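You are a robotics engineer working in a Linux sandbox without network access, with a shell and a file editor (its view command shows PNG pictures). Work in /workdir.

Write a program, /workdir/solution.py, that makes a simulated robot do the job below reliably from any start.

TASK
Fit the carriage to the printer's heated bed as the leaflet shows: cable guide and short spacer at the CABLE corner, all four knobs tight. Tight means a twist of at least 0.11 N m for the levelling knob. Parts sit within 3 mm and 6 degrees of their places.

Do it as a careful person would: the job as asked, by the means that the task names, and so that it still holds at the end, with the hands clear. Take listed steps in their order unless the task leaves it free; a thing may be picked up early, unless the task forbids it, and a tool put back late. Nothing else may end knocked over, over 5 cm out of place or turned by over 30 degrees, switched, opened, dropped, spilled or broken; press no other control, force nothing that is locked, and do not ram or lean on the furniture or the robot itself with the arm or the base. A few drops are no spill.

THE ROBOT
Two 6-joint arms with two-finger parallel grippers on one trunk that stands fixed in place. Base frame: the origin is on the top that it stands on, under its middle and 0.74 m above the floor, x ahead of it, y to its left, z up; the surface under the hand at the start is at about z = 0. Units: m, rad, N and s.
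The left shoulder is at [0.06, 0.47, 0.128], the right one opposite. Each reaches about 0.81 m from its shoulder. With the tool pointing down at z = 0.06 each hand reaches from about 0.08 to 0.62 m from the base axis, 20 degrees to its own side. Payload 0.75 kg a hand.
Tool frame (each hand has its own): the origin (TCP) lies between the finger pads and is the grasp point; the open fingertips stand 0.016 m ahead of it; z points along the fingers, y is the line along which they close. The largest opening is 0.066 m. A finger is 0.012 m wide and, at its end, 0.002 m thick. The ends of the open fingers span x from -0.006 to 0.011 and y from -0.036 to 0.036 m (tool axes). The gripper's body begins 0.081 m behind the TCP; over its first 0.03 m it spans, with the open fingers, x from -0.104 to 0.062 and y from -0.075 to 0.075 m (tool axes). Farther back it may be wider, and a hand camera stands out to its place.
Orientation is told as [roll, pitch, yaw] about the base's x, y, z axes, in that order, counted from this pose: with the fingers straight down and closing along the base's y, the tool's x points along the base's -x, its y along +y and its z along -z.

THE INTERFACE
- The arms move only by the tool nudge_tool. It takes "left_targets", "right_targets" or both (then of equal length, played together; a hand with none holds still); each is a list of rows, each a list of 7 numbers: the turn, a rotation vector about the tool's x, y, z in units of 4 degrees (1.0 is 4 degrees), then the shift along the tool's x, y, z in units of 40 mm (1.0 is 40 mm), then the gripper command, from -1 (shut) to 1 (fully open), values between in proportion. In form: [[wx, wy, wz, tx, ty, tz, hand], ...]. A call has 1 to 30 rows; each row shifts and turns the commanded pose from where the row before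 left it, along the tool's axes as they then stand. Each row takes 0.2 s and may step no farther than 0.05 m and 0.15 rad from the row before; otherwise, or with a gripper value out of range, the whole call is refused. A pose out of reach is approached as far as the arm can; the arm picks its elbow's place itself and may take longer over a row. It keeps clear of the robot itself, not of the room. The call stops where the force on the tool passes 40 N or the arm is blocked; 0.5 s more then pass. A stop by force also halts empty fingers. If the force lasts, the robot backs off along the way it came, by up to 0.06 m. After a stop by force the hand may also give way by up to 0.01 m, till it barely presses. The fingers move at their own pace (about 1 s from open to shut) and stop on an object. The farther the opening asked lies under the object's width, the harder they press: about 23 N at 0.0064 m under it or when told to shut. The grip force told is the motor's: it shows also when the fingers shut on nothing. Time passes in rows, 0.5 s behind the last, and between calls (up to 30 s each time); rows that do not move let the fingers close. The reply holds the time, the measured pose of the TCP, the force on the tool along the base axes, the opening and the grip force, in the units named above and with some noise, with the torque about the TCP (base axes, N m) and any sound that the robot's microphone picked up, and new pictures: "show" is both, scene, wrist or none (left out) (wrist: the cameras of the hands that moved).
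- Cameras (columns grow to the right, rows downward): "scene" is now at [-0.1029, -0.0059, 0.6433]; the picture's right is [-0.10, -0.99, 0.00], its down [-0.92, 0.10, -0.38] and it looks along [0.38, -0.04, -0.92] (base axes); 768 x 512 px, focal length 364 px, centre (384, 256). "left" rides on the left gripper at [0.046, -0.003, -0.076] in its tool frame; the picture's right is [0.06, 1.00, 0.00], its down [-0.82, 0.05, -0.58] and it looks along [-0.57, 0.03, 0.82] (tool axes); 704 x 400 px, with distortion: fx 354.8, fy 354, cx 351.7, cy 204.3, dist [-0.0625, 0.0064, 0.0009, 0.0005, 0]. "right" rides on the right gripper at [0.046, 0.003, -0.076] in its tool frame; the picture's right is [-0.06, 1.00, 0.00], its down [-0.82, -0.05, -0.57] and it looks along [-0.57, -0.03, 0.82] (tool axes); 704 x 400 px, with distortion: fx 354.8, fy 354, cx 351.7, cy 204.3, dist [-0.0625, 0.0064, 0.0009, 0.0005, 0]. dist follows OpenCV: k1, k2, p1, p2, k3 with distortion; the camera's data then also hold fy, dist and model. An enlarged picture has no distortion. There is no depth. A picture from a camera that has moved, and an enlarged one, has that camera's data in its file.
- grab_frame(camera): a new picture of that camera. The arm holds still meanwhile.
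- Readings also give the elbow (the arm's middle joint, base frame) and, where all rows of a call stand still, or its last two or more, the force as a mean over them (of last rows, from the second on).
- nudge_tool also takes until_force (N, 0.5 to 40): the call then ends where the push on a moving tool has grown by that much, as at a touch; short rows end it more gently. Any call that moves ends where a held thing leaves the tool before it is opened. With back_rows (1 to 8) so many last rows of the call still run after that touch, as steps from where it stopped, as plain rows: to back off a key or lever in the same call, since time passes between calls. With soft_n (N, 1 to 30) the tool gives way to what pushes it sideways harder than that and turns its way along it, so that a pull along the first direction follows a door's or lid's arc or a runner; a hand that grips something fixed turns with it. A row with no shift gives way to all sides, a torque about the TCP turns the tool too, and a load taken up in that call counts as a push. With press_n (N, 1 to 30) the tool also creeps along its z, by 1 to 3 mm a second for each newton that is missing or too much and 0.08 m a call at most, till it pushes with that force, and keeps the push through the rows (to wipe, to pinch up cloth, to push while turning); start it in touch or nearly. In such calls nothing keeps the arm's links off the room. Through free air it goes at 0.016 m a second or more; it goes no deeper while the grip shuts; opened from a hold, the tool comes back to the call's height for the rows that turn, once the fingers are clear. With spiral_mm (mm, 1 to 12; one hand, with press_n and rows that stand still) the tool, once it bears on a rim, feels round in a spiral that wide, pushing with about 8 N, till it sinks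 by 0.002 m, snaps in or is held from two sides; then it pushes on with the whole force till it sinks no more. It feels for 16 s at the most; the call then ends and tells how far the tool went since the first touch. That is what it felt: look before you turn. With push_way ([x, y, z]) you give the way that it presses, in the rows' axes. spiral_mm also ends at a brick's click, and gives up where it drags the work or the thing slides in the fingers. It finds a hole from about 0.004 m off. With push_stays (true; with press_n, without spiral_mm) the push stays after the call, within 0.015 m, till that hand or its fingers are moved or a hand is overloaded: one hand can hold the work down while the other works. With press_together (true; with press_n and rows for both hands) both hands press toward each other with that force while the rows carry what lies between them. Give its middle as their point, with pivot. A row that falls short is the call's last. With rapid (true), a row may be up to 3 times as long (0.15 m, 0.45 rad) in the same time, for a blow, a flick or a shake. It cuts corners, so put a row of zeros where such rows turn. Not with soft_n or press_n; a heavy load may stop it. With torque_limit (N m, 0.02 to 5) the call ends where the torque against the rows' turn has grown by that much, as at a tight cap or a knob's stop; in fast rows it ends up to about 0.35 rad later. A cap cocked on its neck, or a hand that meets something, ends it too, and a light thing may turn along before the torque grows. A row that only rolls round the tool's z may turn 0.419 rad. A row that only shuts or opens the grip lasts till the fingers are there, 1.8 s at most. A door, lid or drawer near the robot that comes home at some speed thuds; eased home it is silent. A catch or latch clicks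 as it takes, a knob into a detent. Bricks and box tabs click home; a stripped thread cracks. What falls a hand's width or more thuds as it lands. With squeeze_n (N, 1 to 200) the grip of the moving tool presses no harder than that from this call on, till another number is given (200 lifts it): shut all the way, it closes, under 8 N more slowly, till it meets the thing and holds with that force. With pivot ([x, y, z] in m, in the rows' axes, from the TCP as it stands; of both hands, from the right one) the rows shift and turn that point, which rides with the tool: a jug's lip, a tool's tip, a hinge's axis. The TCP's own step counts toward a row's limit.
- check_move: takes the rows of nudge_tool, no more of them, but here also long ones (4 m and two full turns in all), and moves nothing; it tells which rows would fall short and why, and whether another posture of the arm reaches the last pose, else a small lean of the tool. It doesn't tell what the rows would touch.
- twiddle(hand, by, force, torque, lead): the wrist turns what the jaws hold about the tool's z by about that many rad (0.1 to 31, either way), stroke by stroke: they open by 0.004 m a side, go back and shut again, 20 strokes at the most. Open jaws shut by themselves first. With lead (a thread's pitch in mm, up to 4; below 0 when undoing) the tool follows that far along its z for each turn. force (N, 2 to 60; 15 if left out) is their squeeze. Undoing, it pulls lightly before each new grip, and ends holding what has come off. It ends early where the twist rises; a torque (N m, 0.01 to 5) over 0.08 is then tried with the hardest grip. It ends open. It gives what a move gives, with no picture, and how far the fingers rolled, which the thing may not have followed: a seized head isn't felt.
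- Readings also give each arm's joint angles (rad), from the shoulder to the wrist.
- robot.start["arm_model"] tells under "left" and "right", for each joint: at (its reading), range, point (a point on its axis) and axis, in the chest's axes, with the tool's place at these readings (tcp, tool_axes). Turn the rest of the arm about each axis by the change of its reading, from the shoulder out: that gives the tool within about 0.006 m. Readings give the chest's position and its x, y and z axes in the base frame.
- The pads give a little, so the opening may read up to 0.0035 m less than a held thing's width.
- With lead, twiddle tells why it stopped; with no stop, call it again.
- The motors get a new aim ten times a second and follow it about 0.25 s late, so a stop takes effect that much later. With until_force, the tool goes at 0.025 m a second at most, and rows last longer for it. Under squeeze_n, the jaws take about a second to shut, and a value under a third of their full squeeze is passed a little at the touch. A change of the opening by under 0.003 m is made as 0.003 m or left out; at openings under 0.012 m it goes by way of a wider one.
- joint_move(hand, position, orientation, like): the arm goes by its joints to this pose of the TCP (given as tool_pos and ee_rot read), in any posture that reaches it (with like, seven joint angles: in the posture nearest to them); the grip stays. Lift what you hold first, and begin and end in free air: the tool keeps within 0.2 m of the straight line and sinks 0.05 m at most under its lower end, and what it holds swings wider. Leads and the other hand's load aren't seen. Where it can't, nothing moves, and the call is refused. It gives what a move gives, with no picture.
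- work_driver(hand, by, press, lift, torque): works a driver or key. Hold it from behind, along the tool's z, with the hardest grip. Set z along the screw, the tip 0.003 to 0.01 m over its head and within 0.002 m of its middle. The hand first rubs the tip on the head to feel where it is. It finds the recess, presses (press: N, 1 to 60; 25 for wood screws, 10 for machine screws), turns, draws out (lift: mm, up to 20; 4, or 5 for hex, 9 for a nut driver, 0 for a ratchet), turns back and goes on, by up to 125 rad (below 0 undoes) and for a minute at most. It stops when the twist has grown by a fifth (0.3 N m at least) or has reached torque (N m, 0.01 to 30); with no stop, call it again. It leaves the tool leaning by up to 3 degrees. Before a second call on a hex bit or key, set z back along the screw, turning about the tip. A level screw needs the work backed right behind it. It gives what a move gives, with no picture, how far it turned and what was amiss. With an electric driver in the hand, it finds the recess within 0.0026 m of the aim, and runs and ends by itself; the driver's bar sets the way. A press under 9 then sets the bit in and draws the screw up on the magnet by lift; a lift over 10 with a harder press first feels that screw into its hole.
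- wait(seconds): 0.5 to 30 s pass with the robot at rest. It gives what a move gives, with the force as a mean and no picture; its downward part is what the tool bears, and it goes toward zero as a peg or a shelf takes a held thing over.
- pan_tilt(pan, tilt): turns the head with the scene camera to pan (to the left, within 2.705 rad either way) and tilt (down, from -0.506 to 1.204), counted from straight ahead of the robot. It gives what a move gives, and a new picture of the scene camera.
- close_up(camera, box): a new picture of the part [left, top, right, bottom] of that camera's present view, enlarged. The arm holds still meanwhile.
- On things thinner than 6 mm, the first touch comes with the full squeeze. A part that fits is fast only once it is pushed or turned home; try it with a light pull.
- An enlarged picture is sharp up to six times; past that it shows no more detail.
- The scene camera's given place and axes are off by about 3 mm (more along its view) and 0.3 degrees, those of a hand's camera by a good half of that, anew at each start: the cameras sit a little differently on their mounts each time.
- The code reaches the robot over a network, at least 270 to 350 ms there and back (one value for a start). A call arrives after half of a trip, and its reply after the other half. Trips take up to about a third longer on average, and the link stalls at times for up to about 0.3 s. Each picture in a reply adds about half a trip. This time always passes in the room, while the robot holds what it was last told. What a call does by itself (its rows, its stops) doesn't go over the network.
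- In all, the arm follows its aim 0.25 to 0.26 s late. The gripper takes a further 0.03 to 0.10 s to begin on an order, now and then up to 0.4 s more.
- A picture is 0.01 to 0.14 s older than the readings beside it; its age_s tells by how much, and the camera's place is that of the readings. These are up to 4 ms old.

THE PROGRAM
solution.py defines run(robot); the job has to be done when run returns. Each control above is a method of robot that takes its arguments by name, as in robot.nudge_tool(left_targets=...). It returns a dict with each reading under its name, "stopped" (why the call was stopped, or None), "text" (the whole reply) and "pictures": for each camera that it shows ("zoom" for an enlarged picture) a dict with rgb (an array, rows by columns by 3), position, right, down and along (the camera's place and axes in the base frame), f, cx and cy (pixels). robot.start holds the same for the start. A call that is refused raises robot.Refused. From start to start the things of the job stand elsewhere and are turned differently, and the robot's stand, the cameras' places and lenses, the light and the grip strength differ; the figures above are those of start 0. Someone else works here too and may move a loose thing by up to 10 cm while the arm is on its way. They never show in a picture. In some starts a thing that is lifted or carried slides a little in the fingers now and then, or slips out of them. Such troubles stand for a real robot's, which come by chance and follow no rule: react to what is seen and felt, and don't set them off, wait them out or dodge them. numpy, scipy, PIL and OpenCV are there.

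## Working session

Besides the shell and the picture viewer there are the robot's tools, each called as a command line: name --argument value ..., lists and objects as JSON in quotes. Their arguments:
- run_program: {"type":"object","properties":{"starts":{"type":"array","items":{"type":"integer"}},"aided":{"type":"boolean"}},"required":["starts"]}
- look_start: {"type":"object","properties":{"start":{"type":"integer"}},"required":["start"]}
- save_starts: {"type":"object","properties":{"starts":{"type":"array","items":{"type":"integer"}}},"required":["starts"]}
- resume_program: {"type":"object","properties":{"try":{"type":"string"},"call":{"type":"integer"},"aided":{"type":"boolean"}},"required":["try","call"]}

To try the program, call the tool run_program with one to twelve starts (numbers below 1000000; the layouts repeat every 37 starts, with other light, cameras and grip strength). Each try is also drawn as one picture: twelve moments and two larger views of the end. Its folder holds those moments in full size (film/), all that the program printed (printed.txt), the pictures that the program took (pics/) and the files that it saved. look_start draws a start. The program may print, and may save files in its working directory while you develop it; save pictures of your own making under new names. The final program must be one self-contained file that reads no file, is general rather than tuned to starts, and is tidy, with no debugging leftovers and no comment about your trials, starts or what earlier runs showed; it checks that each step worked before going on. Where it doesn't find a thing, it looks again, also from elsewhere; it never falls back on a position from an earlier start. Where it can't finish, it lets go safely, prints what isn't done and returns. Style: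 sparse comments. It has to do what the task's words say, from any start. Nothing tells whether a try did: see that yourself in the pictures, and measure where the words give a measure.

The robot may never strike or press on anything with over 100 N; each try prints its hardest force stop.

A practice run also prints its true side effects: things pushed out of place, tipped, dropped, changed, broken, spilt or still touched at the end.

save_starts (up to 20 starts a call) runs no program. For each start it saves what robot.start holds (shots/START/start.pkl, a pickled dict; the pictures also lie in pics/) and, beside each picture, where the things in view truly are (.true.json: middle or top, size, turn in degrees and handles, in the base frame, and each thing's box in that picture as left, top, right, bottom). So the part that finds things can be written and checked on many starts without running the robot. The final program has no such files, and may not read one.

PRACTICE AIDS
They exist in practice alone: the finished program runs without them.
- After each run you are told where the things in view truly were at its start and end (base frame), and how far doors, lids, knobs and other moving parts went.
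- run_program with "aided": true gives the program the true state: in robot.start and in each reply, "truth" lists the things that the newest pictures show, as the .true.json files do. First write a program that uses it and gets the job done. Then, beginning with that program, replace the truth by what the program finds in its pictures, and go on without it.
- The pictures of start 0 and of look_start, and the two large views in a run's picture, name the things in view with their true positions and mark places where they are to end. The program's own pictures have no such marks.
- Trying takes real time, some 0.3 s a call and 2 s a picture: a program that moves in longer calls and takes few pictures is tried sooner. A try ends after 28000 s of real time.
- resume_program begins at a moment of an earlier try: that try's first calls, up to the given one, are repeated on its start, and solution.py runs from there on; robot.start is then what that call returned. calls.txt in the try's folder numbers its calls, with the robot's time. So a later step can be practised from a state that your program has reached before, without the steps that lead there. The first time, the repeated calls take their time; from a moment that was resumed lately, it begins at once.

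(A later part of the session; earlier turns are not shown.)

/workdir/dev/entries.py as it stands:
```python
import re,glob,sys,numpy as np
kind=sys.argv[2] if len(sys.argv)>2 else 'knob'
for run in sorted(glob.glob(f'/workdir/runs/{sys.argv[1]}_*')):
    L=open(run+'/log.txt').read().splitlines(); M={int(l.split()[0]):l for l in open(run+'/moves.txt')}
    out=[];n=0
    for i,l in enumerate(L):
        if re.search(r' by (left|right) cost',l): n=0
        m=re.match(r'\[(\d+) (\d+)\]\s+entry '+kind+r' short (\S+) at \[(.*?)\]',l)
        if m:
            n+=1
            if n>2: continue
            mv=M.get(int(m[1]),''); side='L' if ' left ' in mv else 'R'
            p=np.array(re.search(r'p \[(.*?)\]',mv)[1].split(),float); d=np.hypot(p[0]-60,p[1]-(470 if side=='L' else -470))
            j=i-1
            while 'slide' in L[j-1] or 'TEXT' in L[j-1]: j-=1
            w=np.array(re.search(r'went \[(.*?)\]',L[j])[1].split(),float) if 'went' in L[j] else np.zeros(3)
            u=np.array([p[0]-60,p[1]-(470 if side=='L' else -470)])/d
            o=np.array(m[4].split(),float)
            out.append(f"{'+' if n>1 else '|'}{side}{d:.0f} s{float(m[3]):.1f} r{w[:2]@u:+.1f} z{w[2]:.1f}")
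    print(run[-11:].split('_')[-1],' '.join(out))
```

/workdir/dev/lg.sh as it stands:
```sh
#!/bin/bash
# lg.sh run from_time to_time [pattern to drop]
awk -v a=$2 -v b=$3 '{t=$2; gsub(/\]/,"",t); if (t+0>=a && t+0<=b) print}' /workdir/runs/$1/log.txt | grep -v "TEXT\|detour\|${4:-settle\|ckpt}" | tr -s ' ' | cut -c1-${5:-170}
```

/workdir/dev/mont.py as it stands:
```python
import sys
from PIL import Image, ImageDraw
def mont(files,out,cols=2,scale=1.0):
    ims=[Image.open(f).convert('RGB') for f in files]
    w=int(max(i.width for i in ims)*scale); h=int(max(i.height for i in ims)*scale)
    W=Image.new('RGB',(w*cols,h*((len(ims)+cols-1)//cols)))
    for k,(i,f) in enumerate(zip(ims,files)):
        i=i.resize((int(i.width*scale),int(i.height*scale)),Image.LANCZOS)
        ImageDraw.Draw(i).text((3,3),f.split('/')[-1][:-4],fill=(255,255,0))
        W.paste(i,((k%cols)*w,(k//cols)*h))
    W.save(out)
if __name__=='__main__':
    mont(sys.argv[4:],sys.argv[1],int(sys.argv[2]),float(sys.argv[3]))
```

View /tmp/m1.png

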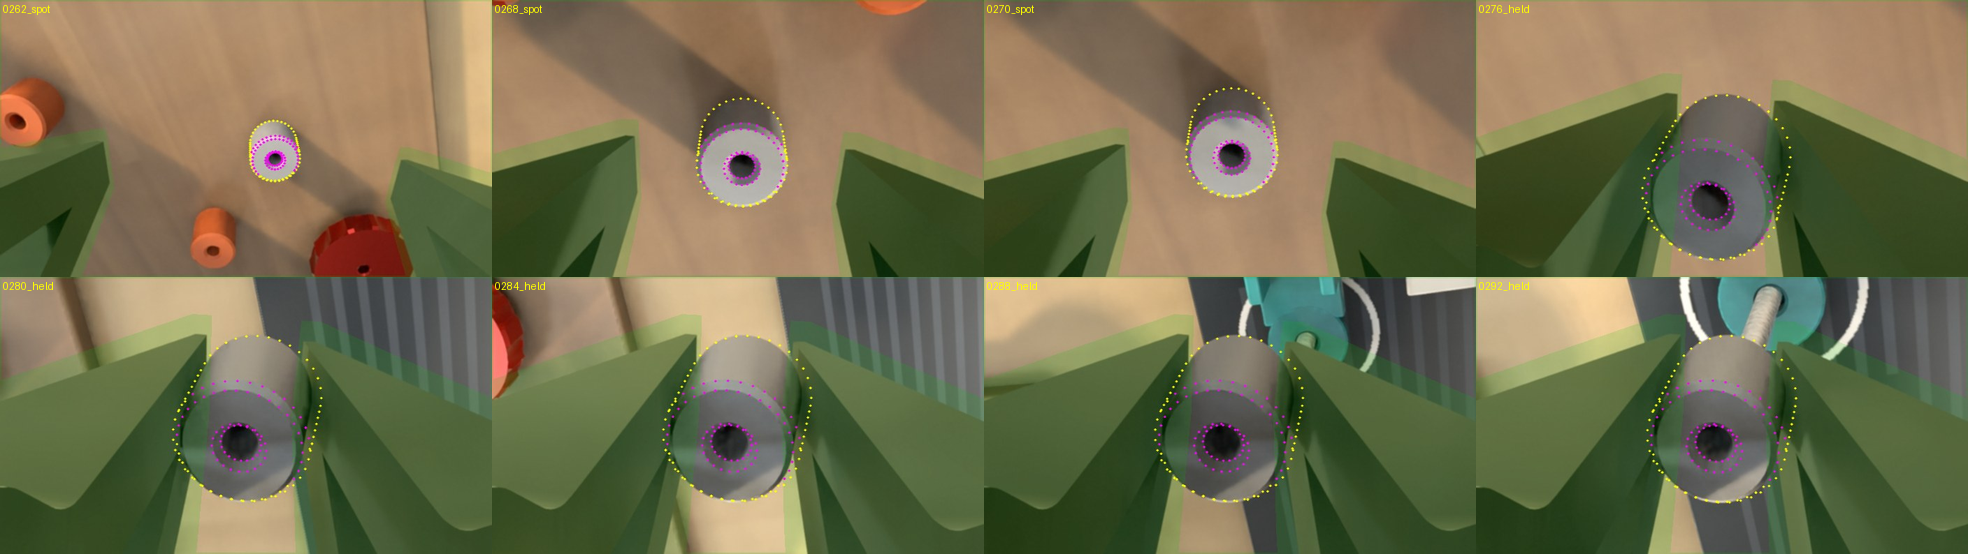

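```bash
cd /workdir && sh dev/lg.sh 018_start3 664 677 'zzz' 170 | cut -c1-150; grep -h "gripped" runs/018_start*/log.txt | awk '{print $4}' | cut -c1-6 | sort | uniq -c | tr '\n' ' ' | tr -s ' '; echo; sh dev/lg.sh 018_start13 364 380 'zzz' 150 | cut -c1-150;  sh dev/lg.sh 018_start15 384 398 'zzz' 150 | cut -c1-150
```

```text
[269 665] settle 0 miss [0.67 0.47 0.88] spin [-0.24 -0.14 0.16] dq [ 3.69 4.29 -1.73 -1.8 2.11 1.95] trim [-0.51 -3.21 5.86 -0.58 -4.66 -1.09] sg [ 1
[270 665] spot short spacer 0.86 [281.71 265.39 9.1 ] tilt 0.3 moved [ 0.01 -0.06 0.14]
[270 665] pick miss [ 0.74 0.43 17.26]
[271 667] slide 17.3 told 8.0 went [ 0.13 -0.81 -8.1 ] F [ 1.2 -1.4 6.1]
[272 669] slide 17.3 told 16.1 went [ -0.7 0.03 -15.39] F [ 2.6 -0.7 6.3]
[273 670] slide 17.3 told 18.0 went [ -0.33 -0.3 -17.99] F [ 1.7 -0.9 5.2]
[274 672] gripped 0.0128 held [ 3.62 0. 14.52] tilt 0.1
[276 674] sight held 0.79 moved [-0.84 0.76 -7.7 ] [-10.34 0.76 -0.35] width 0.013
 4 0.0126 4 0.0127 9 0.0128 22 0.0129 11 0.013 1 0.0131 13 0.0132 3 0.0133 1 0.0134 2 0.0135 1 0.0137 2 0.0144 1 0.0171 1 0.0172 6 0.0173 11 0.0174 10 0.0175 1 0.0177 3 0.0377 13 0.0378 2 0.038 7 0.0381 5 0.0382 1 0.0383 7 0.0384 16 0.0386 5 0.0387 9 0.0388 3 0.0389 2 0.039 1 0.0391 
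[193 364] settle 1 miss [ 0.54 -0.23 1.2 ] spin [-0.13 -0.14 0.02] dq [ 0.4 2.8 0.73 1.24 -0.4 -0.65] trim [ 1.16 -4.24 2.5 0.71 -3.24 -4. ] sg [ 1. 1
[194 364] spot long spacer 0.85 [228.86 154.64 8.8 ] tilt 0.2 moved [-0.27 0.25 -0.46]
[194 364] pick miss [ 0.9 -0.47 21.15]
[195 366] slide 21.2 told 8.0 went [-0.65 -0.31 -7.45] F [ 1.7 -1.2 5.3]
[196 368] slide 21.2 told 15.4 went [ -0.5 -0.61 -15.42] F [ 1.8 -2.4 6.4]
[197 369] slide 21.2 told 21.2 went [ -0.98 -0.13 -20.94] F [ 1.7 -2.9 6. ]
[198 371] STOPPED stopped in row 1 (left hand): the force on the tool passed its limit at 40 N (the readings are from after the stop); the commanded p
[199 372] gripped 0.013 held [ 1.94 0. 16.3 ] tilt 0.3
[201 374] sight held 0.78 moved [-0.44 -0.06 1.08] [ 0.91 5.35 -0.18] width 0.013
[202 384] settle 1 miss [0.66 0.01 0.43] spin [-0.01 -0.13 -0.01] dq [ 0.58 0.89 0.89 2.28 -0.26 -0.65] trim [-2.44 7.69 0.47 0.24 -5.24 -6.73] sg [ 1
[203 384] spot long spacer 0.87 [207.87 272.65 8.49] tilt 0.1 moved [ 0.41 0.05 -1.17]
[203 384] pick miss [ 0.22 -0.18 21.12]
[204 386] slide 21.1 told 8.0 went [-0.47 -0.89 -7.43] F [ 0.7 -0.4 6.4]
[205 388] slide 21.1 told 15.4 went [ -0.92 -1.19 -15.54] F [ 1.3 -0.1 6.4]
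[206 389] slide 21.1 told 21.0 went [ -1.32 -0.95 -20.65] F [ 0.9 -0.6 6.8]
[207 391] STOPPED stopped in row 1 (left hand): the force on the tool passed its limit at 40 N (the readings are from after the stop); the commanded p
[208 392] gripped 0.0132 held [ 1.33 0. 16.68] tilt 0.3
[210 394] sight held 0.70 moved [0.61 0.1 0.41] [-0.28 0.9 -0. ] width 0.0132
```

```bash
cd /workdir && python3 dev/entries.py 018 2>&1 | grep start4\  | tr '|' '\n'; grep "mount\|cal " runs/018_start4/log.txt | tr -s ' ' | cut -c1-170; sh dev/lg.sh 018_start4 915 1000 'settle\|spot\|ckpt' 150 | cut -c1-140
```

```text
start4 
R562 s7.1 r+1.8 z-3.9 +R561 s6.8 r+1.7 z-5.8 
R560 s6.8 r+0.6 z-3.4 +R560 s6.7 r+0.7 z-6.3 
R562 s7.3 r+0.8 z-5.4 +R561 s6.2 r-0.3 z-6.3 
R352 s4.5 r+0.2 z-6.2 +R353 s6.0 r+0.7 z-4.8 
L516 s-0.1 r+0.2 z-6.2 
R441 s4.8 r+0.7 z-6.0 +R440 s-0.6 r-0.3 z-6.9
[10 10] mount 0.92 [ 0.05 0. -0.08]
[12 18] cal right [0.94 0.86 0.99 0.76 0. ] bias [ 2.08 -0.21 0.34 -2.14 -3.53 1.56] bed [-0.79 3.13 1.03] cost 2.6
[14 23] cal right [0.91 0.92 0.92 0. 0. ] bias [ 1.67 0.07 -0.01 -1.89 -3.25 0.79] bed [-0.88 4.56 5.45] cost 5.6
[17 31] cal right [0.92 0.94 0.99 0. 0. ] bias [ 1.75 0.12 -0.2 -1.99 -3.11 0.9 ] bed [-0.9 4.92 6.08] cost 8.4
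[20 38] mount 0.92 [ 0.05 -0. -0.08]
[22 43] cal left [0.95 0.88 0.99 0. 0. ] bias [ 0.45 -0.24 0.53 -0.03 -1.33 -1.84] bed [3.85 1.96 0.69] cost 1.1
[24 48] cal left [0.96 0.88 0.98 0.8 0. ] bias [ 0.22 -0.19 0.32 0.14 -0.88 -2.28] bed [ 2.24 2.13 -3.09] cost 4.4
[26 55] cal left [0.93 0.95 0.87 0.76 0. ] bias [ 0.04 -0.06 0.09 0.27 -0.86 -2.59] bed [ 2.99 2.87 -4.88] cost 6.8
[723 1374] STOPPED stopped in row 5 (right hand): the torque grew by the amount asked; the commanded pose is now the measured one :: lead [ 1.72 -21.82 -4.66 2.94 -1.36 3
[875 1701] STOPPED stopped in row 4 (right hand): the torque grew by the amount asked; the commanded pose is now the measured one :: lead [ 0.01 -9.99 -10.49 -0.01 2.24 4
[980 1948] STOPPED stopped in row 5 (right hand): the torque grew by the amount asked; the commanded pose is now the measured one :: lead [ -0.12 -20.19 -8.43 -1.55 4.63 
[1122 2265] STOPPED stopped in row 5 (right hand): the torque grew by the amount asked; the commanded pose is now the measured one :: lead [ 2.5 -15.87 -9.69 -0.4 3.6 402
[499 916] slide 13.0 told 15.8 went [ 1.96 3.19 -6.24] F [ 4.8 6.2 14.2]
[499 916] entry knob short 6.8 at [-0.69 3.83 6.77 13.37 -1.61 1.55]
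[501 917] sight held 0.85 moved [ 0.3 0.03 -0.04] [-0.06 2.62 0.02] width 0.0378
[504 922] sight held 0.85 moved [ 0.18 0. -0.21] [-0.04 0.28 0.01] width 0.0378
[505 922] sight bed 1 1 [0.79 0.38 0. 0.27 0.78] moved [-0.38 0.6 0.99] [-0.01 0.02 -0.04]
[510 933] sight held 0.86 moved [ 0.09 0. -0.13] [ 0.03 0.12 -0. ] width 0.0378
[510 933] line up 0 miss [-0.23 -0.14 0.97] [-0.02 0.1 -0.02]
[511 935] slide 13.0 told 9.0 went [ 0.26 0.43 -7. ] F [4.1 3.6 9.4]
[512 936] slide 13.0 told 15.0 went [ 0.82 1.06 -7.94] F [ 1.4 0.8 12.5]
[512 936] entry knob short 5.0 at [ 0.45 0.38 5.02 4.83 1.83 -1.48]
[514 938] sight held 0.90 moved [ 0.32 0.05 -0.1 ] [-0.16 2.2 0.04] width 0.0378
[517 943] sight held 0.90 moved [ 0.12 -0.01 -0.14] [ 0. 0.2 -0. ] width 0.0378
[518 943] sight bed 1 1 [0.81 0.44 0. 0.12 0.78] moved [-0.22 -0.04 -1.33] [-0.13 0.06 0.1 ]
[522 951] sight held 0.90 moved [ 0.1 0.02 -0.14] [-0.01 0.11 0. ] width 0.0378
[522 951] line up 0 miss [ 0.1 -0.03 -1.24] [-0.17 -0.08 0. ]
[523 953] slide 10.8 told 9.0 went [ 0.54 0.93 -2.95] F [ 5.6 7.4 12.9]
[523 953] entry knob short 7.8 at [-1.03 1.93 7.81 1.93 -0.4 0.51]
[525 954] sight held 0.90 moved [ 0. 0. -0.] [-0.02 0.01 0. ] width 0.0378
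[528 960] sight held 0.90 moved [-0.07 -0.02 0.11] [ 0.02 -0.06 -0. ] width 0.0378
[529 960] sight bed 1 1 [0.78 0.44 0. 0.12 0.67] moved [-0.08 -0.32 0.34] [-0.1 -0.01 0.08]
[535 974] sight held 0.90 moved [ 0.05 0.02 -0.09] [-0.04 0.05 0.01] width 0.0378
[535 974] line up 0 miss [-0.47 -0.52 0.07] [-0.09 0.06 0. ]
[536 976] slide 12.1 told 9.0 went [ 1.1 1.75 -4.62] F [ 5.1 5.7 11.3]
[537 977] slide 12.1 told 14.6 went [ 1.62 2.99 -5.11] F [ 5.4 6.6 15.3]
[537 977] entry knob short 7.0 at [-0.6 3.88 6.97 16.21 4.46 0.28]
[539 979] sight held 0.90 moved [ 0.27 0.01 -0.04] [ 0.07 3. -0.01] width 0.0375
[539 979] TROUBLE the knob has tipped in the fingers
[544 988] bed [ 0.3 -0.09 -0. -0.01 0. -1.57] [0.97 0.92 0.98 0. 0.74]
[546 988] knob at [0.39 0.12 0.02] 1.04
[546 988] knob at [0.1 0.23 0.02] 1.05
[546 988] knob at [0.21 0.19 0.02] 1.06
[546 988] rest 1.26 of 12 [0.07 0. 0. ]
```

```bash
cd /workdir && cat dev/entries.py; grep "entry knob\|placed knob\|line up\|TROUBLE\|knob by" runs/018_start4/log.txt | awk '{t=$2+0; if (t>850) print}' | tr -s ' ' | cut -c1-90 | grep -v "line up"
```

```text
import re,glob,sys,numpy as np
kind=sys.argv[2] if len(sys.argv)>2 else 'knob'
for run in sorted(glob.glob(f'/workdir/runs/{sys.argv[1]}_*')):
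    L=open(run+'/log.txt').read().splitlines(); M={int(l.split()[0]):l for l in open(run+'/moves.txt')}
    out=[];n=0
    for i,l in enumerate(L):
        if re.search(r' by (left|right) cost',l): n=0
        m=re.match(r'\[(\d+) (\d+)\]\s+entry '+kind+r' short (\S+) at \[(.*?)\]',l)
        if m:
            n+=1
            if n>2: continue
            mv=M.get(int(m[1]),''); side='L' if ' left ' in mv else 'R'
            p=np.array(re.search(r'p \[(.*?)\]',mv)[1].split(),float); d=np.hypot(p[0]-60,p[1]-(470 if side=='L' else -470))
            j=i-1
            while 'slide' in L[j-1] or 'TEXT' in L[j-1]: j-=1
            w=np.array(re.search(r'went \[(.*?)\]',L[j])[1].split(),float) if 'went' in L[j] else np.zeros(3)
            u=np.array([p[0]-60,p[1]-(470 if side=='L' else -470)])/d
            o=np.array(m[4].split(),float)
            out.append(f"{'+' if n>1 else '|'}{side}{d:.0f} s{float(m[3]):.1f} r{w[:2]@u:+.1f} z{w[2]:.1f}")
    print(run[-11:].split('_')[-1],' '.join(out))
[467 864] knob by right cost 0.12 lean 0.00 direct True
[488 900] entry knob short 7.1 at [-0.6 3. 7.13 14.34 5.36 -5.47]
[499 916] entry knob short 6.8 at [-0.69 3.83 6.77 13.37 -1.61 1.55]
[512 936] entry knob short 5.0 at [ 0.45 0.38 5.02 4.83 1.83 -1.48]
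[523 953] entry knob short 7.8 at [-1.03 1.93 7.81 1.93 -0.4 0.51]
[537 977] entry knob short 7.0 at [-0.6 3.88 6.97 16.21 4.46 0.28]
[539 979] TROUBLE the knob has tipped in the fingers
[556 1013] knob by right cost 0.25 lean 0.00 direct True
[578 1060] entry knob short 6.8 at [ 1.41 -0.79 6.8 0.28 -7.1 -0.17]
[590 1078] entry knob short 6.7 at [ 3.4 -1.56 6.79 -7.08 -20.43 -3.75]
[592 1080] TROUBLE the knob has tipped in the fingers
[609 1116] knob by right cost 0.06 lean 0.00 direct True
[629 1152] entry knob short 7.3 at [ 1.66 0.74 7.31 -1.5 -7.95 -2.91]
[640 1168] entry knob short 6.2 at [-0.03 -0.15 6.22 1.07 -4.61 0.73]
[653 1189] entry knob short 0.8 at [-0.83 -0.26 0.76 -2. -1.41 1.79]
[658 1194] placed knob 0.86 off [-0.53 0.3 1.12] [ 0.12 -0.44 -0.1 ]
[736 1401] knob by left cost 3.01 lean 0.00 direct False
[761 1451] knob by right cost 0.11 lean 0.00 direct True
[782 1488] entry knob short 4.5 at [ 0.06 1.15 4.47 14.04 3.53 0.82]
[795 1509] entry knob short 6.0 at [-1.6 2.44 6. 15.23 6.1 -0.69]
[808 1530] entry knob short 0.2 at [ 0.6 -1.47 0.16 -7.13 -0.58 -2.01]
[813 1536] placed knob 0.87 off [ 0.21 -0.78 0.54] [ 0.06 0.14 -0.05]
[886 1727] knob by left cost 0.60 lean 0.00 direct True
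[907 1765] entry knob short -0.1 at [ 0.49 0.64 -0.07 -1.27 -2.06 6.21]
[912 1770] placed knob 0.85 off [ 0.63 -0.01 0.52] [0.08 0.07 0.08]
[992 1974] knob by left cost 3.48 lean 0.00 direct False
[1018 2031] knob by right cost 0.07 lean 0.00 direct True
[1039 2070] entry knob short 4.8 at [-0.7 -0.35 4.77 -3.22 7.03 -1.3 ]
[1051 2088] entry knob short -0.6 at [ 0.13 0.12 -0.61 -2.34 -2.87 0.59]
[1056 2095] placed knob 0.79 off [ 0.05 -0.38 0.56] [0.27 0.3 0.17]
```

```bash
cd /workdir && sh dev/lg.sh 018_start42 100 270 'settle\|spacer at\|knob at\|carriage at' 150 | cut -c1-130 | head -50; ls runs/018_start42/ov | head -30 | tr '\n' ' '
```

```text
[44 105] TROUBLE the cable guide is not in the fingers
[51 118] bed [ 0.29 0.06 -0. -0.01 0. -1.47] [0.97 0.96 0.99 0.8 0. ]
[54 118] cable guide at [0.26 0.23 0.01] 0.86
[57 128] spot cable guide 1.06 [265.18 248.68 9.15] tilt 6.6 moved [-4.85 0.37 2.34]
[57 128] cable guide by left cost 7.25 lean 0.00 direct True
[61 135] spot cable guide 0.91 [265.01 248.03 9.18] tilt 6.8 moved [-0.12 -0.67 0.08]
[61 135] pick miss [-0.08 -0.39 17.48]
[62 137] slide 17.5 told 8.0 went [ 0.8 -0.61 -6.18] F [ 1.9 1.4 11.1]
[63 138] slide 17.5 told 14.1 went [ 3.35 -2.67 -7.25] F [ 0. 4.1 18.5]
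[63 138] TROUBLE the fingers don't get round the cable guide
[68 147] bed [ 0.29 0.06 -0. -0.01 0. -1.47] [0.97 0.96 0.99 0.8 0. ]
[71 147] cable guide at [0.26 0.23 0.01] 0.87
[74 157] spot cable guide 1.07 [265.22 248.33 9.17] tilt 6.6 moved [-4.8 0.25 2.35]
[74 157] cable guide by left cost 7.55 lean 0.00 direct True
[78 163] spot cable guide 0.89 [265.12 247.89 9.23] tilt 6.8 moved [-0.09 -0.42 0.11]
[78 163] pick miss [ 1.09 -0.12 19.28]
[79 165] slide 19.3 told 8.0 went [ 0.01 -0.61 -7.65] F [ 2.7 -0.4 5.8]
[80 167] slide 19.3 told 15.7 went [ 2.24 -2.08 -9.12] F [ 1.7 3.3 18.5]
[80 167] TROUBLE the fingers don't get round the cable guide
[85 176] bed [ 0.29 0.06 -0. -0.01 0. -1.47] [0.97 0.96 0.99 0.8 0. ]
[88 176] cable guide at [0.26 0.23 0.01] 0.87
[124 258] spot cable guide 1.05 [265.02 248.01 8.81] tilt 7.2 moved [-2.57 4.27 2.15]
[124 258] cable guide by left cost 7.30 lean 0.00 direct True
[128 265] spot cable guide 0.90 [264.75 247.82 9.06] tilt 6.7 moved [-0.29 -0.23 0.14]
[128 265] pick miss [ 1.22 -0.07 17.71]
[129 267] slide 17.7 told 8.0 went [-0.17 -1.4 -6.37] F [1.1 0.2 9.8]
[130 269] slide 17.7 told 14.5 went [ 2.24 -2.89 -7.52] F [-0.8 4.8 20.7]
[130 269] TROUBLE the fingers don't get round the cable guide
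0012_cal.jpg 0014_cal.jpg 0016_cal.jpg 0021_cal.jpg 0023_cal.jpg 0025_cal.jpg 0029_spot.jpg 0035_spot.jpg 0041_held.jpg 0057_spot.jpg 0061_spot.jpg 0074_spot.jpg 0078_spot.jpg 0124_spot.jpg 0128_spot.jpg 0174_spot.jpg 0178_spot.jpg 0224_spot.jpg 0229_spot.jpg 0275_spot.jpg 0280_spot.jpg 0285_spot.jpg 0331_spot.jpg 0336_spot.jpg 0382_spot.jpg 0386_spot.jpg 0432_spot.jpg 0436_spot.jpg 0482_spot.jpg 0487_spot.jpg 
```

```bash
cd /workdir && python3 dev/mont.py /tmp/m1.png 3 0.8 runs/018_start42/ov/0057_spot.jpg runs/018_start42/ov/0061_spot.jpg runs/018_start42/ov/0128_spot.jpg; sh dev/lg.sh 018_start49 1240 3000 'settle\|spacer at\|carriage at\|stroke miss\|slide\|sight\|line up\|pick miss\|spot\|rolled\|snug' 150 | cut -c1-110 | head -50
```

```text
[667 1245] TROUBLE the knob is not in the fingers
[673 1256] bed [ 0.22 0.02 0. 0. -0. -1.48] [0.92 0.94 0.85 0. 0.8 ]
[675 1256] knob at [ 0.21 -0.07 0.02] 0.89
[675 1256] knob at [0.1 0.27 0.02] 1.06
[675 1256] knob at [0. 0.22 0.02] 1.03
[677 1264] knob by right cost 0.65 lean 0.00 direct True
[686 1280] gripped 0.0383 held [-2.14 0. 14.68] tilt 0.0
[697 1300] entry knob short -0.2 at [-0.22 0.58 -0.19 4.62 -3.46 -1.97]
[702 1304] placed knob 0.68 off [-0.23 0.56 -7.75] [-0.15 -0.15 -0.14]
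[703 1307] ckpt 8 True call 703
[703 1307] tighten right stroke -2.4 2.3
[720 1345] TROUBLE the knob is not where it was seen
[726 1359] bed [ 0.2 0.02 0. 0. -0. -1.61] [0.94 0.95 0.97 0. 0.8 ]
[728 1359] knob at [0.1 0.27 0.02] 1.06
[728 1359] knob at [0. 0.22 0.02] 1.03
[728 1359] tighten right stroke -0.7 2.8
[780 1453] STOPPED stopped in row 13 (right hand): the torque grew by the amount asked; the commanded pose is 
[894 1718] STOPPED stopped in row 14 (right hand): the torque grew by the amount asked; the commanded pose is 
[1007 1969] STOPPED stopped in row 15 (right hand): the torque grew by the amount asked; the commanded pose is
[1105 2192] TROUBLE the knob does not get tight
[1110 2201] bed [ 0.19 0.02 0. 0.01 -0.01 -1.63] [0.94 0.95 0.98 0. 0.79]
[1112 2201] knob at [0.1 0.27 0.02] 1.06
[1112 2201] knob at [0. 0.22 0.02] 1.03
[1112 2201] tighten right stroke -0.6 2.8
[1159 2298] STOPPED stopped in row 14 (right hand): the torque grew by the amount asked; the commanded pose is
[1192 2356] STOPPED stopped in row 14 (right hand): the torque grew by the amount asked; the commanded pose is
[1326 2652] STOPPED stopped in row 14 (right hand): the torque grew by the amount asked; the commanded pose is
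[1425 2883] TROUBLE the knob does not get tight
[1430 2893] bed [ 0.19 0.02 0. 0.01 -0. -1.68] [0.93 0.95 0.98 0. 0.78]
[1432 2893] knob at [0.1 0.27 0.02] 1.06
[1432 2893] knob at [0. 0.22 0.02] 1.03
[1432 2893] tighten right stroke 1.1 2.7
[1453 2928] STOPPED stopped in row 5 (right hand): the torque grew by the amount asked; the commanded pose is 
[1462 2942] ckpt 8 False call 1462
[1466 2953] knob by left cost 0.52 lean 0.00 direct True
[1476 2971] gripped 0.0378 held [ 3.67 0. 18.84] tilt 1.1
[1478 2973] DROP at 0.38 of 10
[1480 2979] TROUBLE the knob is not in the fingers
[1486 2988] bed [ 0.19 0.02 0. 0.01 -0.01 -1.68] [0.94 0.95 0.98 0. 0.76]
[1488 2988] knob at [0.11 0.27 0.02] 1.06
[1488 2988] knob at [0. 0.22 0.02] 1.03
[1491 2997] knob by left cost 0.70 lean 0.00 direct True
```

View /tmp/m1.png

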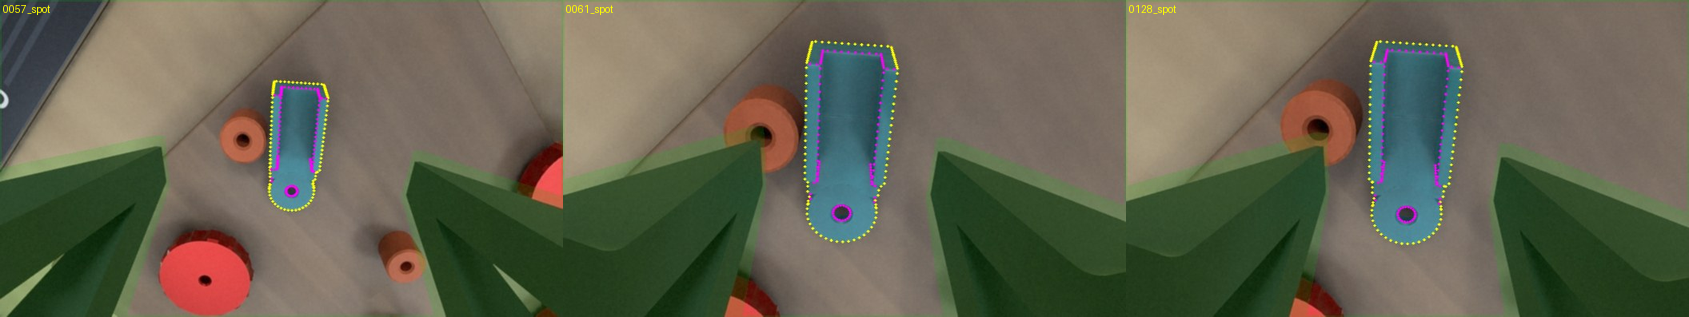

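```bash
cd /workdir && sh dev/lg.sh 018_start38 1040 1680 'settle\|spacer at\|carriage at\|stroke miss\|slide\|sight\|line up\|pick miss\|rolled\|snug\|spot' 150 | cut -c1-110 | head -30; ls runs/018_start38/ov | awk -F_ '$1+0>=520 && $1+0<=600' | tr '\n' ' '; ls runs/018_start49/ov | awk -F_ '$1+0>=675 && $1+0<=735' | tr '\n' ' '
```

```text
[517 1043] TROUBLE the knob is not in the fingers
[523 1053] bed [ 0.3 0.03 0. -0.01 -0. -1.49] [0.97 0.83 0.98 0. 0.8 ]
[525 1053] knob at [0.16 0.16 0.02] 1.00
[525 1053] knob at [0.33 0.27 0.02] 0.51
[525 1053] knob at [0.11 0.22 0.02] 1.07
[525 1053] knob at [0.2 0.33 0.02] 1.06
[525 1053] knob at [0.33 0.29 0.02] 1.06
[528 1064] knob by left cost 0.63 lean 0.00 direct True
[537 1081] gripped 0.0382 held [ 0.92 0. 14.13] tilt 0.0
[551 1111] entry knob short 0.1 at [ 0.35 0.48 0.09 -1.48 -3.31 -0.87]
[556 1117] placed knob 0.66 off [-0.04 1.11 -5.63] [-0.42 -0.27 0.01]
[557 1119] ckpt 7 True call 557
[557 1119] tighten left stroke 2.4 -2.3
[573 1151] TROUBLE the knob is not where it was seen
[578 1162] bed [ 0.34 0.04 0. -0.01 -0. -1.6 ] [0.96 0.82 0.98 0. 0.8 ]
[580 1162] knob at [0.33 0.28 0.02] 1.04
[580 1162] knob at [0.11 0.22 0.02] 1.06
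[580 1162] knob at [0.2 0.33 0.02] 1.06
[580 1162] tighten left stroke -0.2 -2.8
[603 1212] STOPPED stopped in row 14 (left hand): the torque grew by the amount asked; the commanded pose is n
[630 1263] STOPPED stopped in row 14 (left hand): the torque grew by the amount asked; the commanded pose is n
[694 1380] STOPPED stopped in row 13 (left hand): the torque grew by the amount asked; the commanded pose is n
[762 1520] TROUBLE the knob does not get tight
[767 1528] bed [ 0.33 0.03 0. -0.01 -0. -1.64] [0.96 0.85 0.98 0. 0.78]
[769 1528] knob at [0.33 0.27 0.02] 0.62
[769 1528] knob at [0.11 0.22 0.02] 1.06
[769 1528] knob at [0.2 0.33 0.02] 1.06
[769 1528] knob at [0.33 0.29 0.02] 1.05
[769 1528] tighten left stroke -0.2 -2.8
[795 1588] STOPPED stopped in row 14 (left hand): the torque grew by the amount asked; the commanded pose is n
0528_spot.jpg 0533_spot.jpg 0539_held.jpg 0543_held.jpg 0544_bed.jpg 0549_held.jpg 0555_bed.jpg 0556_placed.jpg 0559_spot.jpg 0563_spot.jpg 0567_spot.jpg 0573_lost0.08.jpg 0583_spot.jpg 0588_spot.jpg 0593_spot.jpg 0599_spot.jpg 0677_spot.jpg 0682_spot.jpg 0688_held.jpg 0691_held.jpg 0692_bed.jpg 0695_held.jpg 0701_bed.jpg 0702_placed.jpg 0706_spot.jpg 0710_spot.jpg 0714_spot.jpg 0720_lost0.12.jpg 0731_spot.jpg 0735_spot.jpg 
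```

```bash
cd /workdir && o=runs/018_start38/ov; p=runs/018_start49/ov; python3 dev/mont.py /tmp/m1.png 4 0.65 $o/0533_spot.jpg $o/0539_held.jpg $o/0556_placed.jpg $o/0573_lost0.08.jpg $p/0682_spot.jpg $p/0688_held.jpg $p/0702_placed.jpg $p/0720_lost0.12.jpg;  sh dev/lg.sh 018_start38 1119 1155 'settle\|slide' 150 | cut -c1-120; sh dev/lg.sh 018_start38 1588 1660 'settle\|slide\|spot\|stroke miss' 150 | cut -c1-120 | head -30
```

```text
[557 1119] ckpt 7 True call 557
[557 1119] tighten left stroke 2.4 -2.3
[559 1122] spot knob 0.84 [375.7 109.63 24.22] tilt 0.1 moved [-0.23 -1.25 -4.66]
[563 1128] spot knob 0.63 [375.73 109.89 23.39] tilt 0.4 moved [ 0.06 0.28 -0.89]
[563 1128] pick miss [-0.7 -0.11 17.56]
[567 1134] spot knob 0.65 [375.33 109.71 23.35] tilt 0.3 moved [-0.41 -0.12 -0.11]
[567 1134] stroke miss [ 0.05 -1. -0.2 ] turned 0.0
[570 1145] rolled to 2.28 turned 4.7 twist 0.068 w 0.0378 F [ 2.7 -2.9 5.8]
[573 1151] TROUBLE the knob is not where it was seen
[795 1588] STOPPED stopped in row 14 (left hand): the torque grew by the amount asked; the commanded pose is now the mea
[796 1590] snug q6 2.747 lead 16 twist 0.091 idle 0 F [-6.8 6.4 -2.4]
[796 1590] rolled to 2.75 turned 53.4 twist 0.091 w 0.0378 F [-6.8 6.4 -2.4]
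[808 1609] pick miss [-1.32 0.28 14.54]
[816 1626] STOPPED stopped in row 14 (left hand): the torque grew by the amount asked; the commanded pose is now the mea
[817 1628] snug q6 2.476 lead 9 twist 0.019 idle 0 F [-1.1 2.4 -0.4]
[818 1630] snug q6 2.524 lead 11 twist 0.140 idle 0 F [ 3.4 -2.3 0.1]
[819 1631] snug q6 2.551 lead 34 twist 0.378 idle 0 F [ 8.2 -9.2 2.7]
[820 1633] snug q6 2.600 lead 34 twist 0.469 idle 0 F [ 8.8 -10.4 1.8]
[820 1633] rolled to 2.60 turned 55.8 twist 0.469 w 0.0378 F [ 8.8 -10.4 1.8]
[825 1642] ckpt 7 False call 825
[827 1648] knob by left cost 0.46 lean 0.00 direct True
[832 1657] pick miss [ 0.9 0.12 18.48]
```

View /tmp/m1.png

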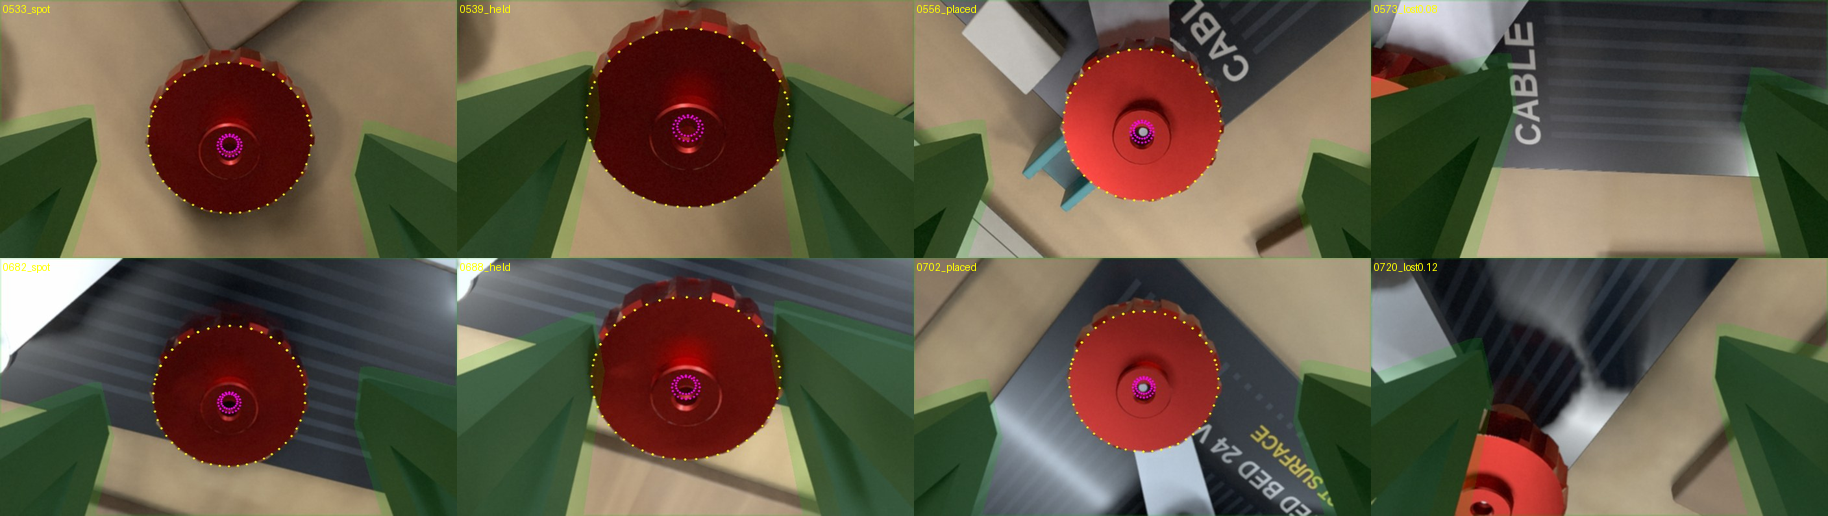

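```bash
cd /workdir && ls runs | tr '\n' ' ' | sed 's/_start/:/g'; echo; grep -l "not in the fingers" runs/01[0-8]_*/log.txt | tr '\n' ' '; cat dev/slips.py | head -30; python3 dev/slips.py 2>&1 | tail -40 | cut -c1-170
```

```text
015:1 015:10 015:4 015:5 015:7 015:9 016:1 016:10 016:14 016:18 016:19 016:4 016:5 016:9 017:10 017:11 017:19 017:2 017:3 017:4 017:6 017:7 017:8 017:9 018:0 018:12 018:13 018:15 018:16 018:17 018:3 018:37 018:38 018:4 018:42 018:49 
runs/015_start5/log.txt runs/016_start10/log.txt runs/017_start3/log.txt runs/018_start37/log.txt runs/018_start38/log.txt runs/018_start42/log.txt runs/018_start49/log.txt import re,sys,glob,numpy as np
for f in sorted(glob.glob(f'/workdir/runs/{sys.argv[1]}_*/log.txt')):
    prev=''; n=0
    for l in open(f):
        if 'gripped' in l: n+=1
        m=re.search(r'sight held (\S+) moved \[(.*?)\] \[(.*?)\]',l)
        if m:
            d=np.array(m[2].split(),float); r=np.array(m[3].split(),float)
            if np.abs(d).max()>2 or np.abs(r).max()>3 or float(m[1])<0.6: print(f.split('/')[3],' '.join(l.split())[:110],'|',' '.join(prev.split())[:45])
        if not re.search('TEXT|settle|detour',l): prev=l
    print(f.split('/')[3],n,'grips')
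Traceback (most recent call last):
  File "/workdir/dev/slips.py", line 2, in <module>
    for f in sorted(glob.glob(f'/workdir/runs/{sys.argv[1]}_*/log.txt')):
                                               ~~~~~~~~^^^
IndexError: list index out of range
```

```bash
cd /workdir && for r in 015_start5 016_start10 017_start3; do grep -B6 "not in the fingers" runs/$r/log.txt | grep -v "settle\|TEXT" | tr -s ' ' | cut -c1-120 | tail -5; done; python3 dev/slips.py 018 | grep -v "start3[78]\|start4[29]" | cut -c1-150 | head -30; python3 dev/slips.py 017 | cut -c1-150 | head -40
```

```text
[344 670] slide 15.1 told 8.0 went [ 0.04 0.92 -5.9 ] F [ 0. -3.5 4.2]
[345 672] slide 15.1 told 13.7 went [ 1.95 2.15 -11.49] F [ 0. -3.3 5.1]
[346 673] slide 15.1 told 17.1 went [ 2.57 3.57 -14.79] F [ 0.6 -4.7 3.8]
[347 675] gripped 0.0 held [ 4.53 0. 14.98] tilt 2.0
[347 675] TROUBLE the carriage is not in the fingers
[112 214] slide 19.9 told 8.0 went [ 0.34 -0.04 -6.63] F [1.6 0.9 6.1]
[113 216] slide 19.9 told 14.6 went [ 0.19 -0.39 -14.47] F [-0.3 3.3 5.4]
[114 218] slide 19.9 told 20.1 went [ 1.24 -0.24 -20.1 ] F [0.4 1.8 9.5]
[115 219] gripped 0.0 held [ 3.26 0. 15.65] tilt 14.3
[115 219] TROUBLE the short spacer is not in the fingers
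[286 532] slide 17.8 told 8.0 went [ 0.03 0.35 -7.77] F [ 2. -1.4 5.7]
[287 534] slide 17.8 told 15.8 went [ -0.05 -0.19 -16.19] F [ 1.6 -2.5 7.1]
[288 535] slide 17.8 told 17.3 went [ -0.59 -0.22 -17.69] F [ 1.5 -2.2 7.2]
[289 537] gripped 0.0388 held [ 0.09 0. 15.75] tilt 0.2
[290 539] TROUBLE the knob is not in the fingers
018_start0 12 grips
018_start12 [243 452] sight held 0.68 moved [-0.35 0.26 2.33] [-0.36 -0.91 -0.88] width 0.0173 | [240 445] sight held 0.79 moved [ 0.26 -0.18 
018_start12 [247 459] sight held 0.81 moved [ 0.16 -0.23 3.9 ] [0.16 0.83 0.82] width 0.0173 | [244 452] sight bed 1 0 [0.86 0.33 0.72 0.41 
018_start12 12 grips
018_start13 [201 374] sight held 0.78 moved [-0.44 -0.06 1.08] [ 0.91 5.35 -0.18] width 0.013 | [199 372] gripped 0.013 held [ 1.94 0. 16.3 ]
018_start13 12 grips
018_start15 [73 141] sight held 0.75 moved [-0.65 0.31 -5.11] [-2.72 0.54 -0.11] width 0.0129 | [71 139] gripped 0.0129 held [ 3.31 0. 16.22]
018_start15 [142 275] sight held 0.70 moved [-0.14 -0.01 2.16] [-0.08 -0.01 -0. ] width 0.0126 | [139 268] sight held 0.73 moved [ 0.26 -0.27 
018_start15 12 grips
018_start16 13 grips
018_start17 13 grips
018_start3 [276 674] sight held 0.79 moved [-0.84 0.76 -7.7 ] [-10.34 0.76 -0.35] width 0.013 | [274 672] gripped 0.0128 held [ 3.62 0. 14.52
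018_start3 [536 1127] sight held 0.88 moved [0.03 0.02 2.08] [-0.27 -0.09 -0.01] width 0.0144 | [533 1122] sight bed 1 1 [0.81 0.9 0.97 0. 0.
018_start3 13 grips
018_start4 [490 902] sight held 0.79 moved [ 0.42 -0.01 0.24] [0.29 4.45 0.01] width 0.0378 | [488 900] entry knob short 7.1 at [-0.6 3. 7.
018_start4 [580 1061] sight held 0.88 moved [ 1.66 -0.2 -0.48] [ 1.01 10.23 -0.04] width 0.0378 | [578 1060] entry knob short 6.8 at [ 1.41 -0.
018_start4 [592 1080] sight held 0.91 moved [ 0.97 0.16 -0.73] [-0.62 5.63 0.18] width 0.0378 | [590 1078] entry knob short 6.7 at [ 3.4 -1.5
018_start4 [784 1489] sight held 0.78 moved [ 0.81 -0.07 -0.6 ] [0.21 3.8 0.04] width 0.0378 | [782 1488] entry knob short 4.5 at [ 0.06 1.1
018_start4 [797 1510] sight held 0.87 moved [ 1.1 -0.02 -0.88] [-0.11 6.15 0.09] width 0.0378 | [795 1509] entry knob short 6.0 at [-1.6 2.44
018_start4 18 grips
017_start10 [279 541] sight held 0.84 moved [0.01 0.03 6.9 ] [-0.09 -0.07 0.14] width 0.0175 | [272 523] sight bed 1 1 [0.81 0.67 0.37 0.44 
017_start10 [299 580] sight held 0.84 moved [-0.05 -0.09 5.38] [ 0.43 -0.13 -0.01] width 0.0175 | [296 577] entry carriage short 14.2 at [ 0.64
017_start10 15 grips
017_start11 [445 871] sight held 0.76 moved [-0.09 -0.1 0.95] [-0.22 4.48 0.03] width 0.0376 | [442 868] entry knob short 5.4 at [ 2.93 0.41
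017_start11 13 grips
017_start19 [264 492] sight held 0.83 moved [-0.13 0.06 4.38] [-0.33 -0.26 0.16] width 0.0174 | [262 487] sight held 0.79 moved [-0.5 -0.16 0
017_start19 12 grips
017_start2 14 grips
017_start3 [82 159] sight held 0.73 moved [-0.43 0.02 -2.98] [ 2.34 0.12 -0.06] width 0.0128 | [80 157] gripped 0.0128 held [ 3.66 0. 15.18]
017_start3 10 grips
017_start4 [67 131] sight held 0.78 moved [-0.7 0.22 -3.26] [-0.83 8.09 0.67] width 0.0174 | [64 128] entry cable guide short 29.2 at [ 1.
017_start4 [85 155] sight held 0.73 moved [-0.96 0.12 -2.11] [-0.07 5.77 0.41] width 0.0174 | [82 152] entry cable guide short 31.3 at [ 2.
017_start4 [101 174] sight held 0.72 moved [-1.52 0.14 -0.3 ] [-0.89 4.45 0.64] width 0.0174 | [98 170] entry cable guide short 30.9 at [ 3.
017_start4 [340 616] sight held 0.90 moved [ 0.61 -0.02 -0.26] [0.27 3.53 0.01] width 0.0147 | [337 613] entry long spacer short 30.8 at [-0
017_start4 [630 1194] sight held 0.85 moved [ 2.01 -0.04 -1.35] [0.05 9.58 0.02] width 0.0375 | [627 1191] entry knob short 5.8 at [ 3.3 -1.6
017_start4 [640 1209] sight held 0.90 moved [ 1.02 -0.12 -0.93] [ 0.68 5.43 -0.1 ] width 0.0375 | [637 1206] entry knob short 6.2 at [ 3.43 -0.
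017_start4 [650 1224] sight held 0.91 moved [ 0.71 -0.02 -1.69] [0.14 5.92 0.04] width 0.0378 | [647 1221] entry knob short 4.3 at [ 0.79 -1.
017_start4 [660 1240] sight held 0.44 moved [ 1.96 -1.71 -6.63] [ 2.55 12.02 -0.78] width 0.0378 | [657 1236] entry knob short 4.2 at [ 5.76 -0.
017_start4 [664 1246] sight held 0.86 moved [-1.34 1.77 4.86] [-2.21 2.55 1.6 ] width 0.0378 | [661 1240] sight bed 1 1 [0.9 0.86 0.91 0. 0.
017_start4 [671 1256] sight held 0.53 moved [ 0.23 -2.07 0.65] [-0.61 19.23 -0.14] width 0.0375 | [668 1253] entry knob short 3.6 at [ 4.63 -2.
017_start4 [759 1435] sight held 0.83 moved [ 0.14 -0.15 7.9 ] [ 0.18 -7.05 -0.55] width 0.0381 | [757 1433] gripped 0.0381 held [ 2.64 0. 14.5
017_start4 [773 1459] sight held 0.87 moved [ 3.56 -0.27 -1.23] [ 1.29 15.41 0.1 ] width 0.0378 | [770 1456] entry knob short 2.6 at [-0.3 1.17
017_start4 [782 1472] sight held 0.93 moved [ 2.61 0.04 -2.34] [ 0.2 14.42 0.35] width 0.0378 | [779 1469] entry knob short 5.1 at [-0.87 4.0
017_start4 [793 1490] sight held 0.89 moved [ 1.04 0.03 -1.4 ] [0.05 7.71 0.22] width 0.0378 | [790 1488] entry knob short 6.0 at [-1.66 4.2
017_start4 [803 1506] sight held 0.83 moved [ 0.71 -0.02 -1.25] [0.16 7. 0.1 ] width 0.0378 | [800 1502] entry knob short 5.3 at [-3.15 5.0
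017_start4 [1066 2089] sight held 0.78 moved [ 0.56 0.09 -2.72] [-0.32 -3. -0.03] width 0.0378 | [1063 2086] entry knob short 6.1 at [-2.65 -1
017_start4 18 grips
017_start6 14 grips
017_start7 [278 522] sight held 0.67 moved [-5.25 -0.16 0.85] [ 1.95 -0.31 0.17] width 0.0131 | [276 520] gripped 0.0131 held [ 3.94 0. 18.93
017_start7 [488 933] sight held 0.87 moved [ 2.31 0.02 -1.55] [ 0. 12.6 0.12] width 0.0378 | [485 930] entry knob short 5.0 at [-0.72 3.03
017_start7 14 grips
017_start8 12 grips
017_start9 [467 928] sight held 0.89 moved [ 3.37 -0.02 -2.33] [-0.18 20.33 0.13] width 0.0386 | [464 924] entry knob short 4.8 at [-3.5 -0.57
017_start9 [477 944] sight held 0.87 moved [ 1.55 0.06 -1.45] [ 0.06 13.57 -0.02] width 0.038 | [474 941] entry knob short 4.0 at [-1.6 0.94 
017_start9 [712 1465] sight held 0.79 moved [ 0.47 0.06 -3.47] [-0.5 2.87 -0.01] width 0.0377 | [709 1462] entry knob short 3.2 at [-0.94 -1.
017_start9 14 grips
```

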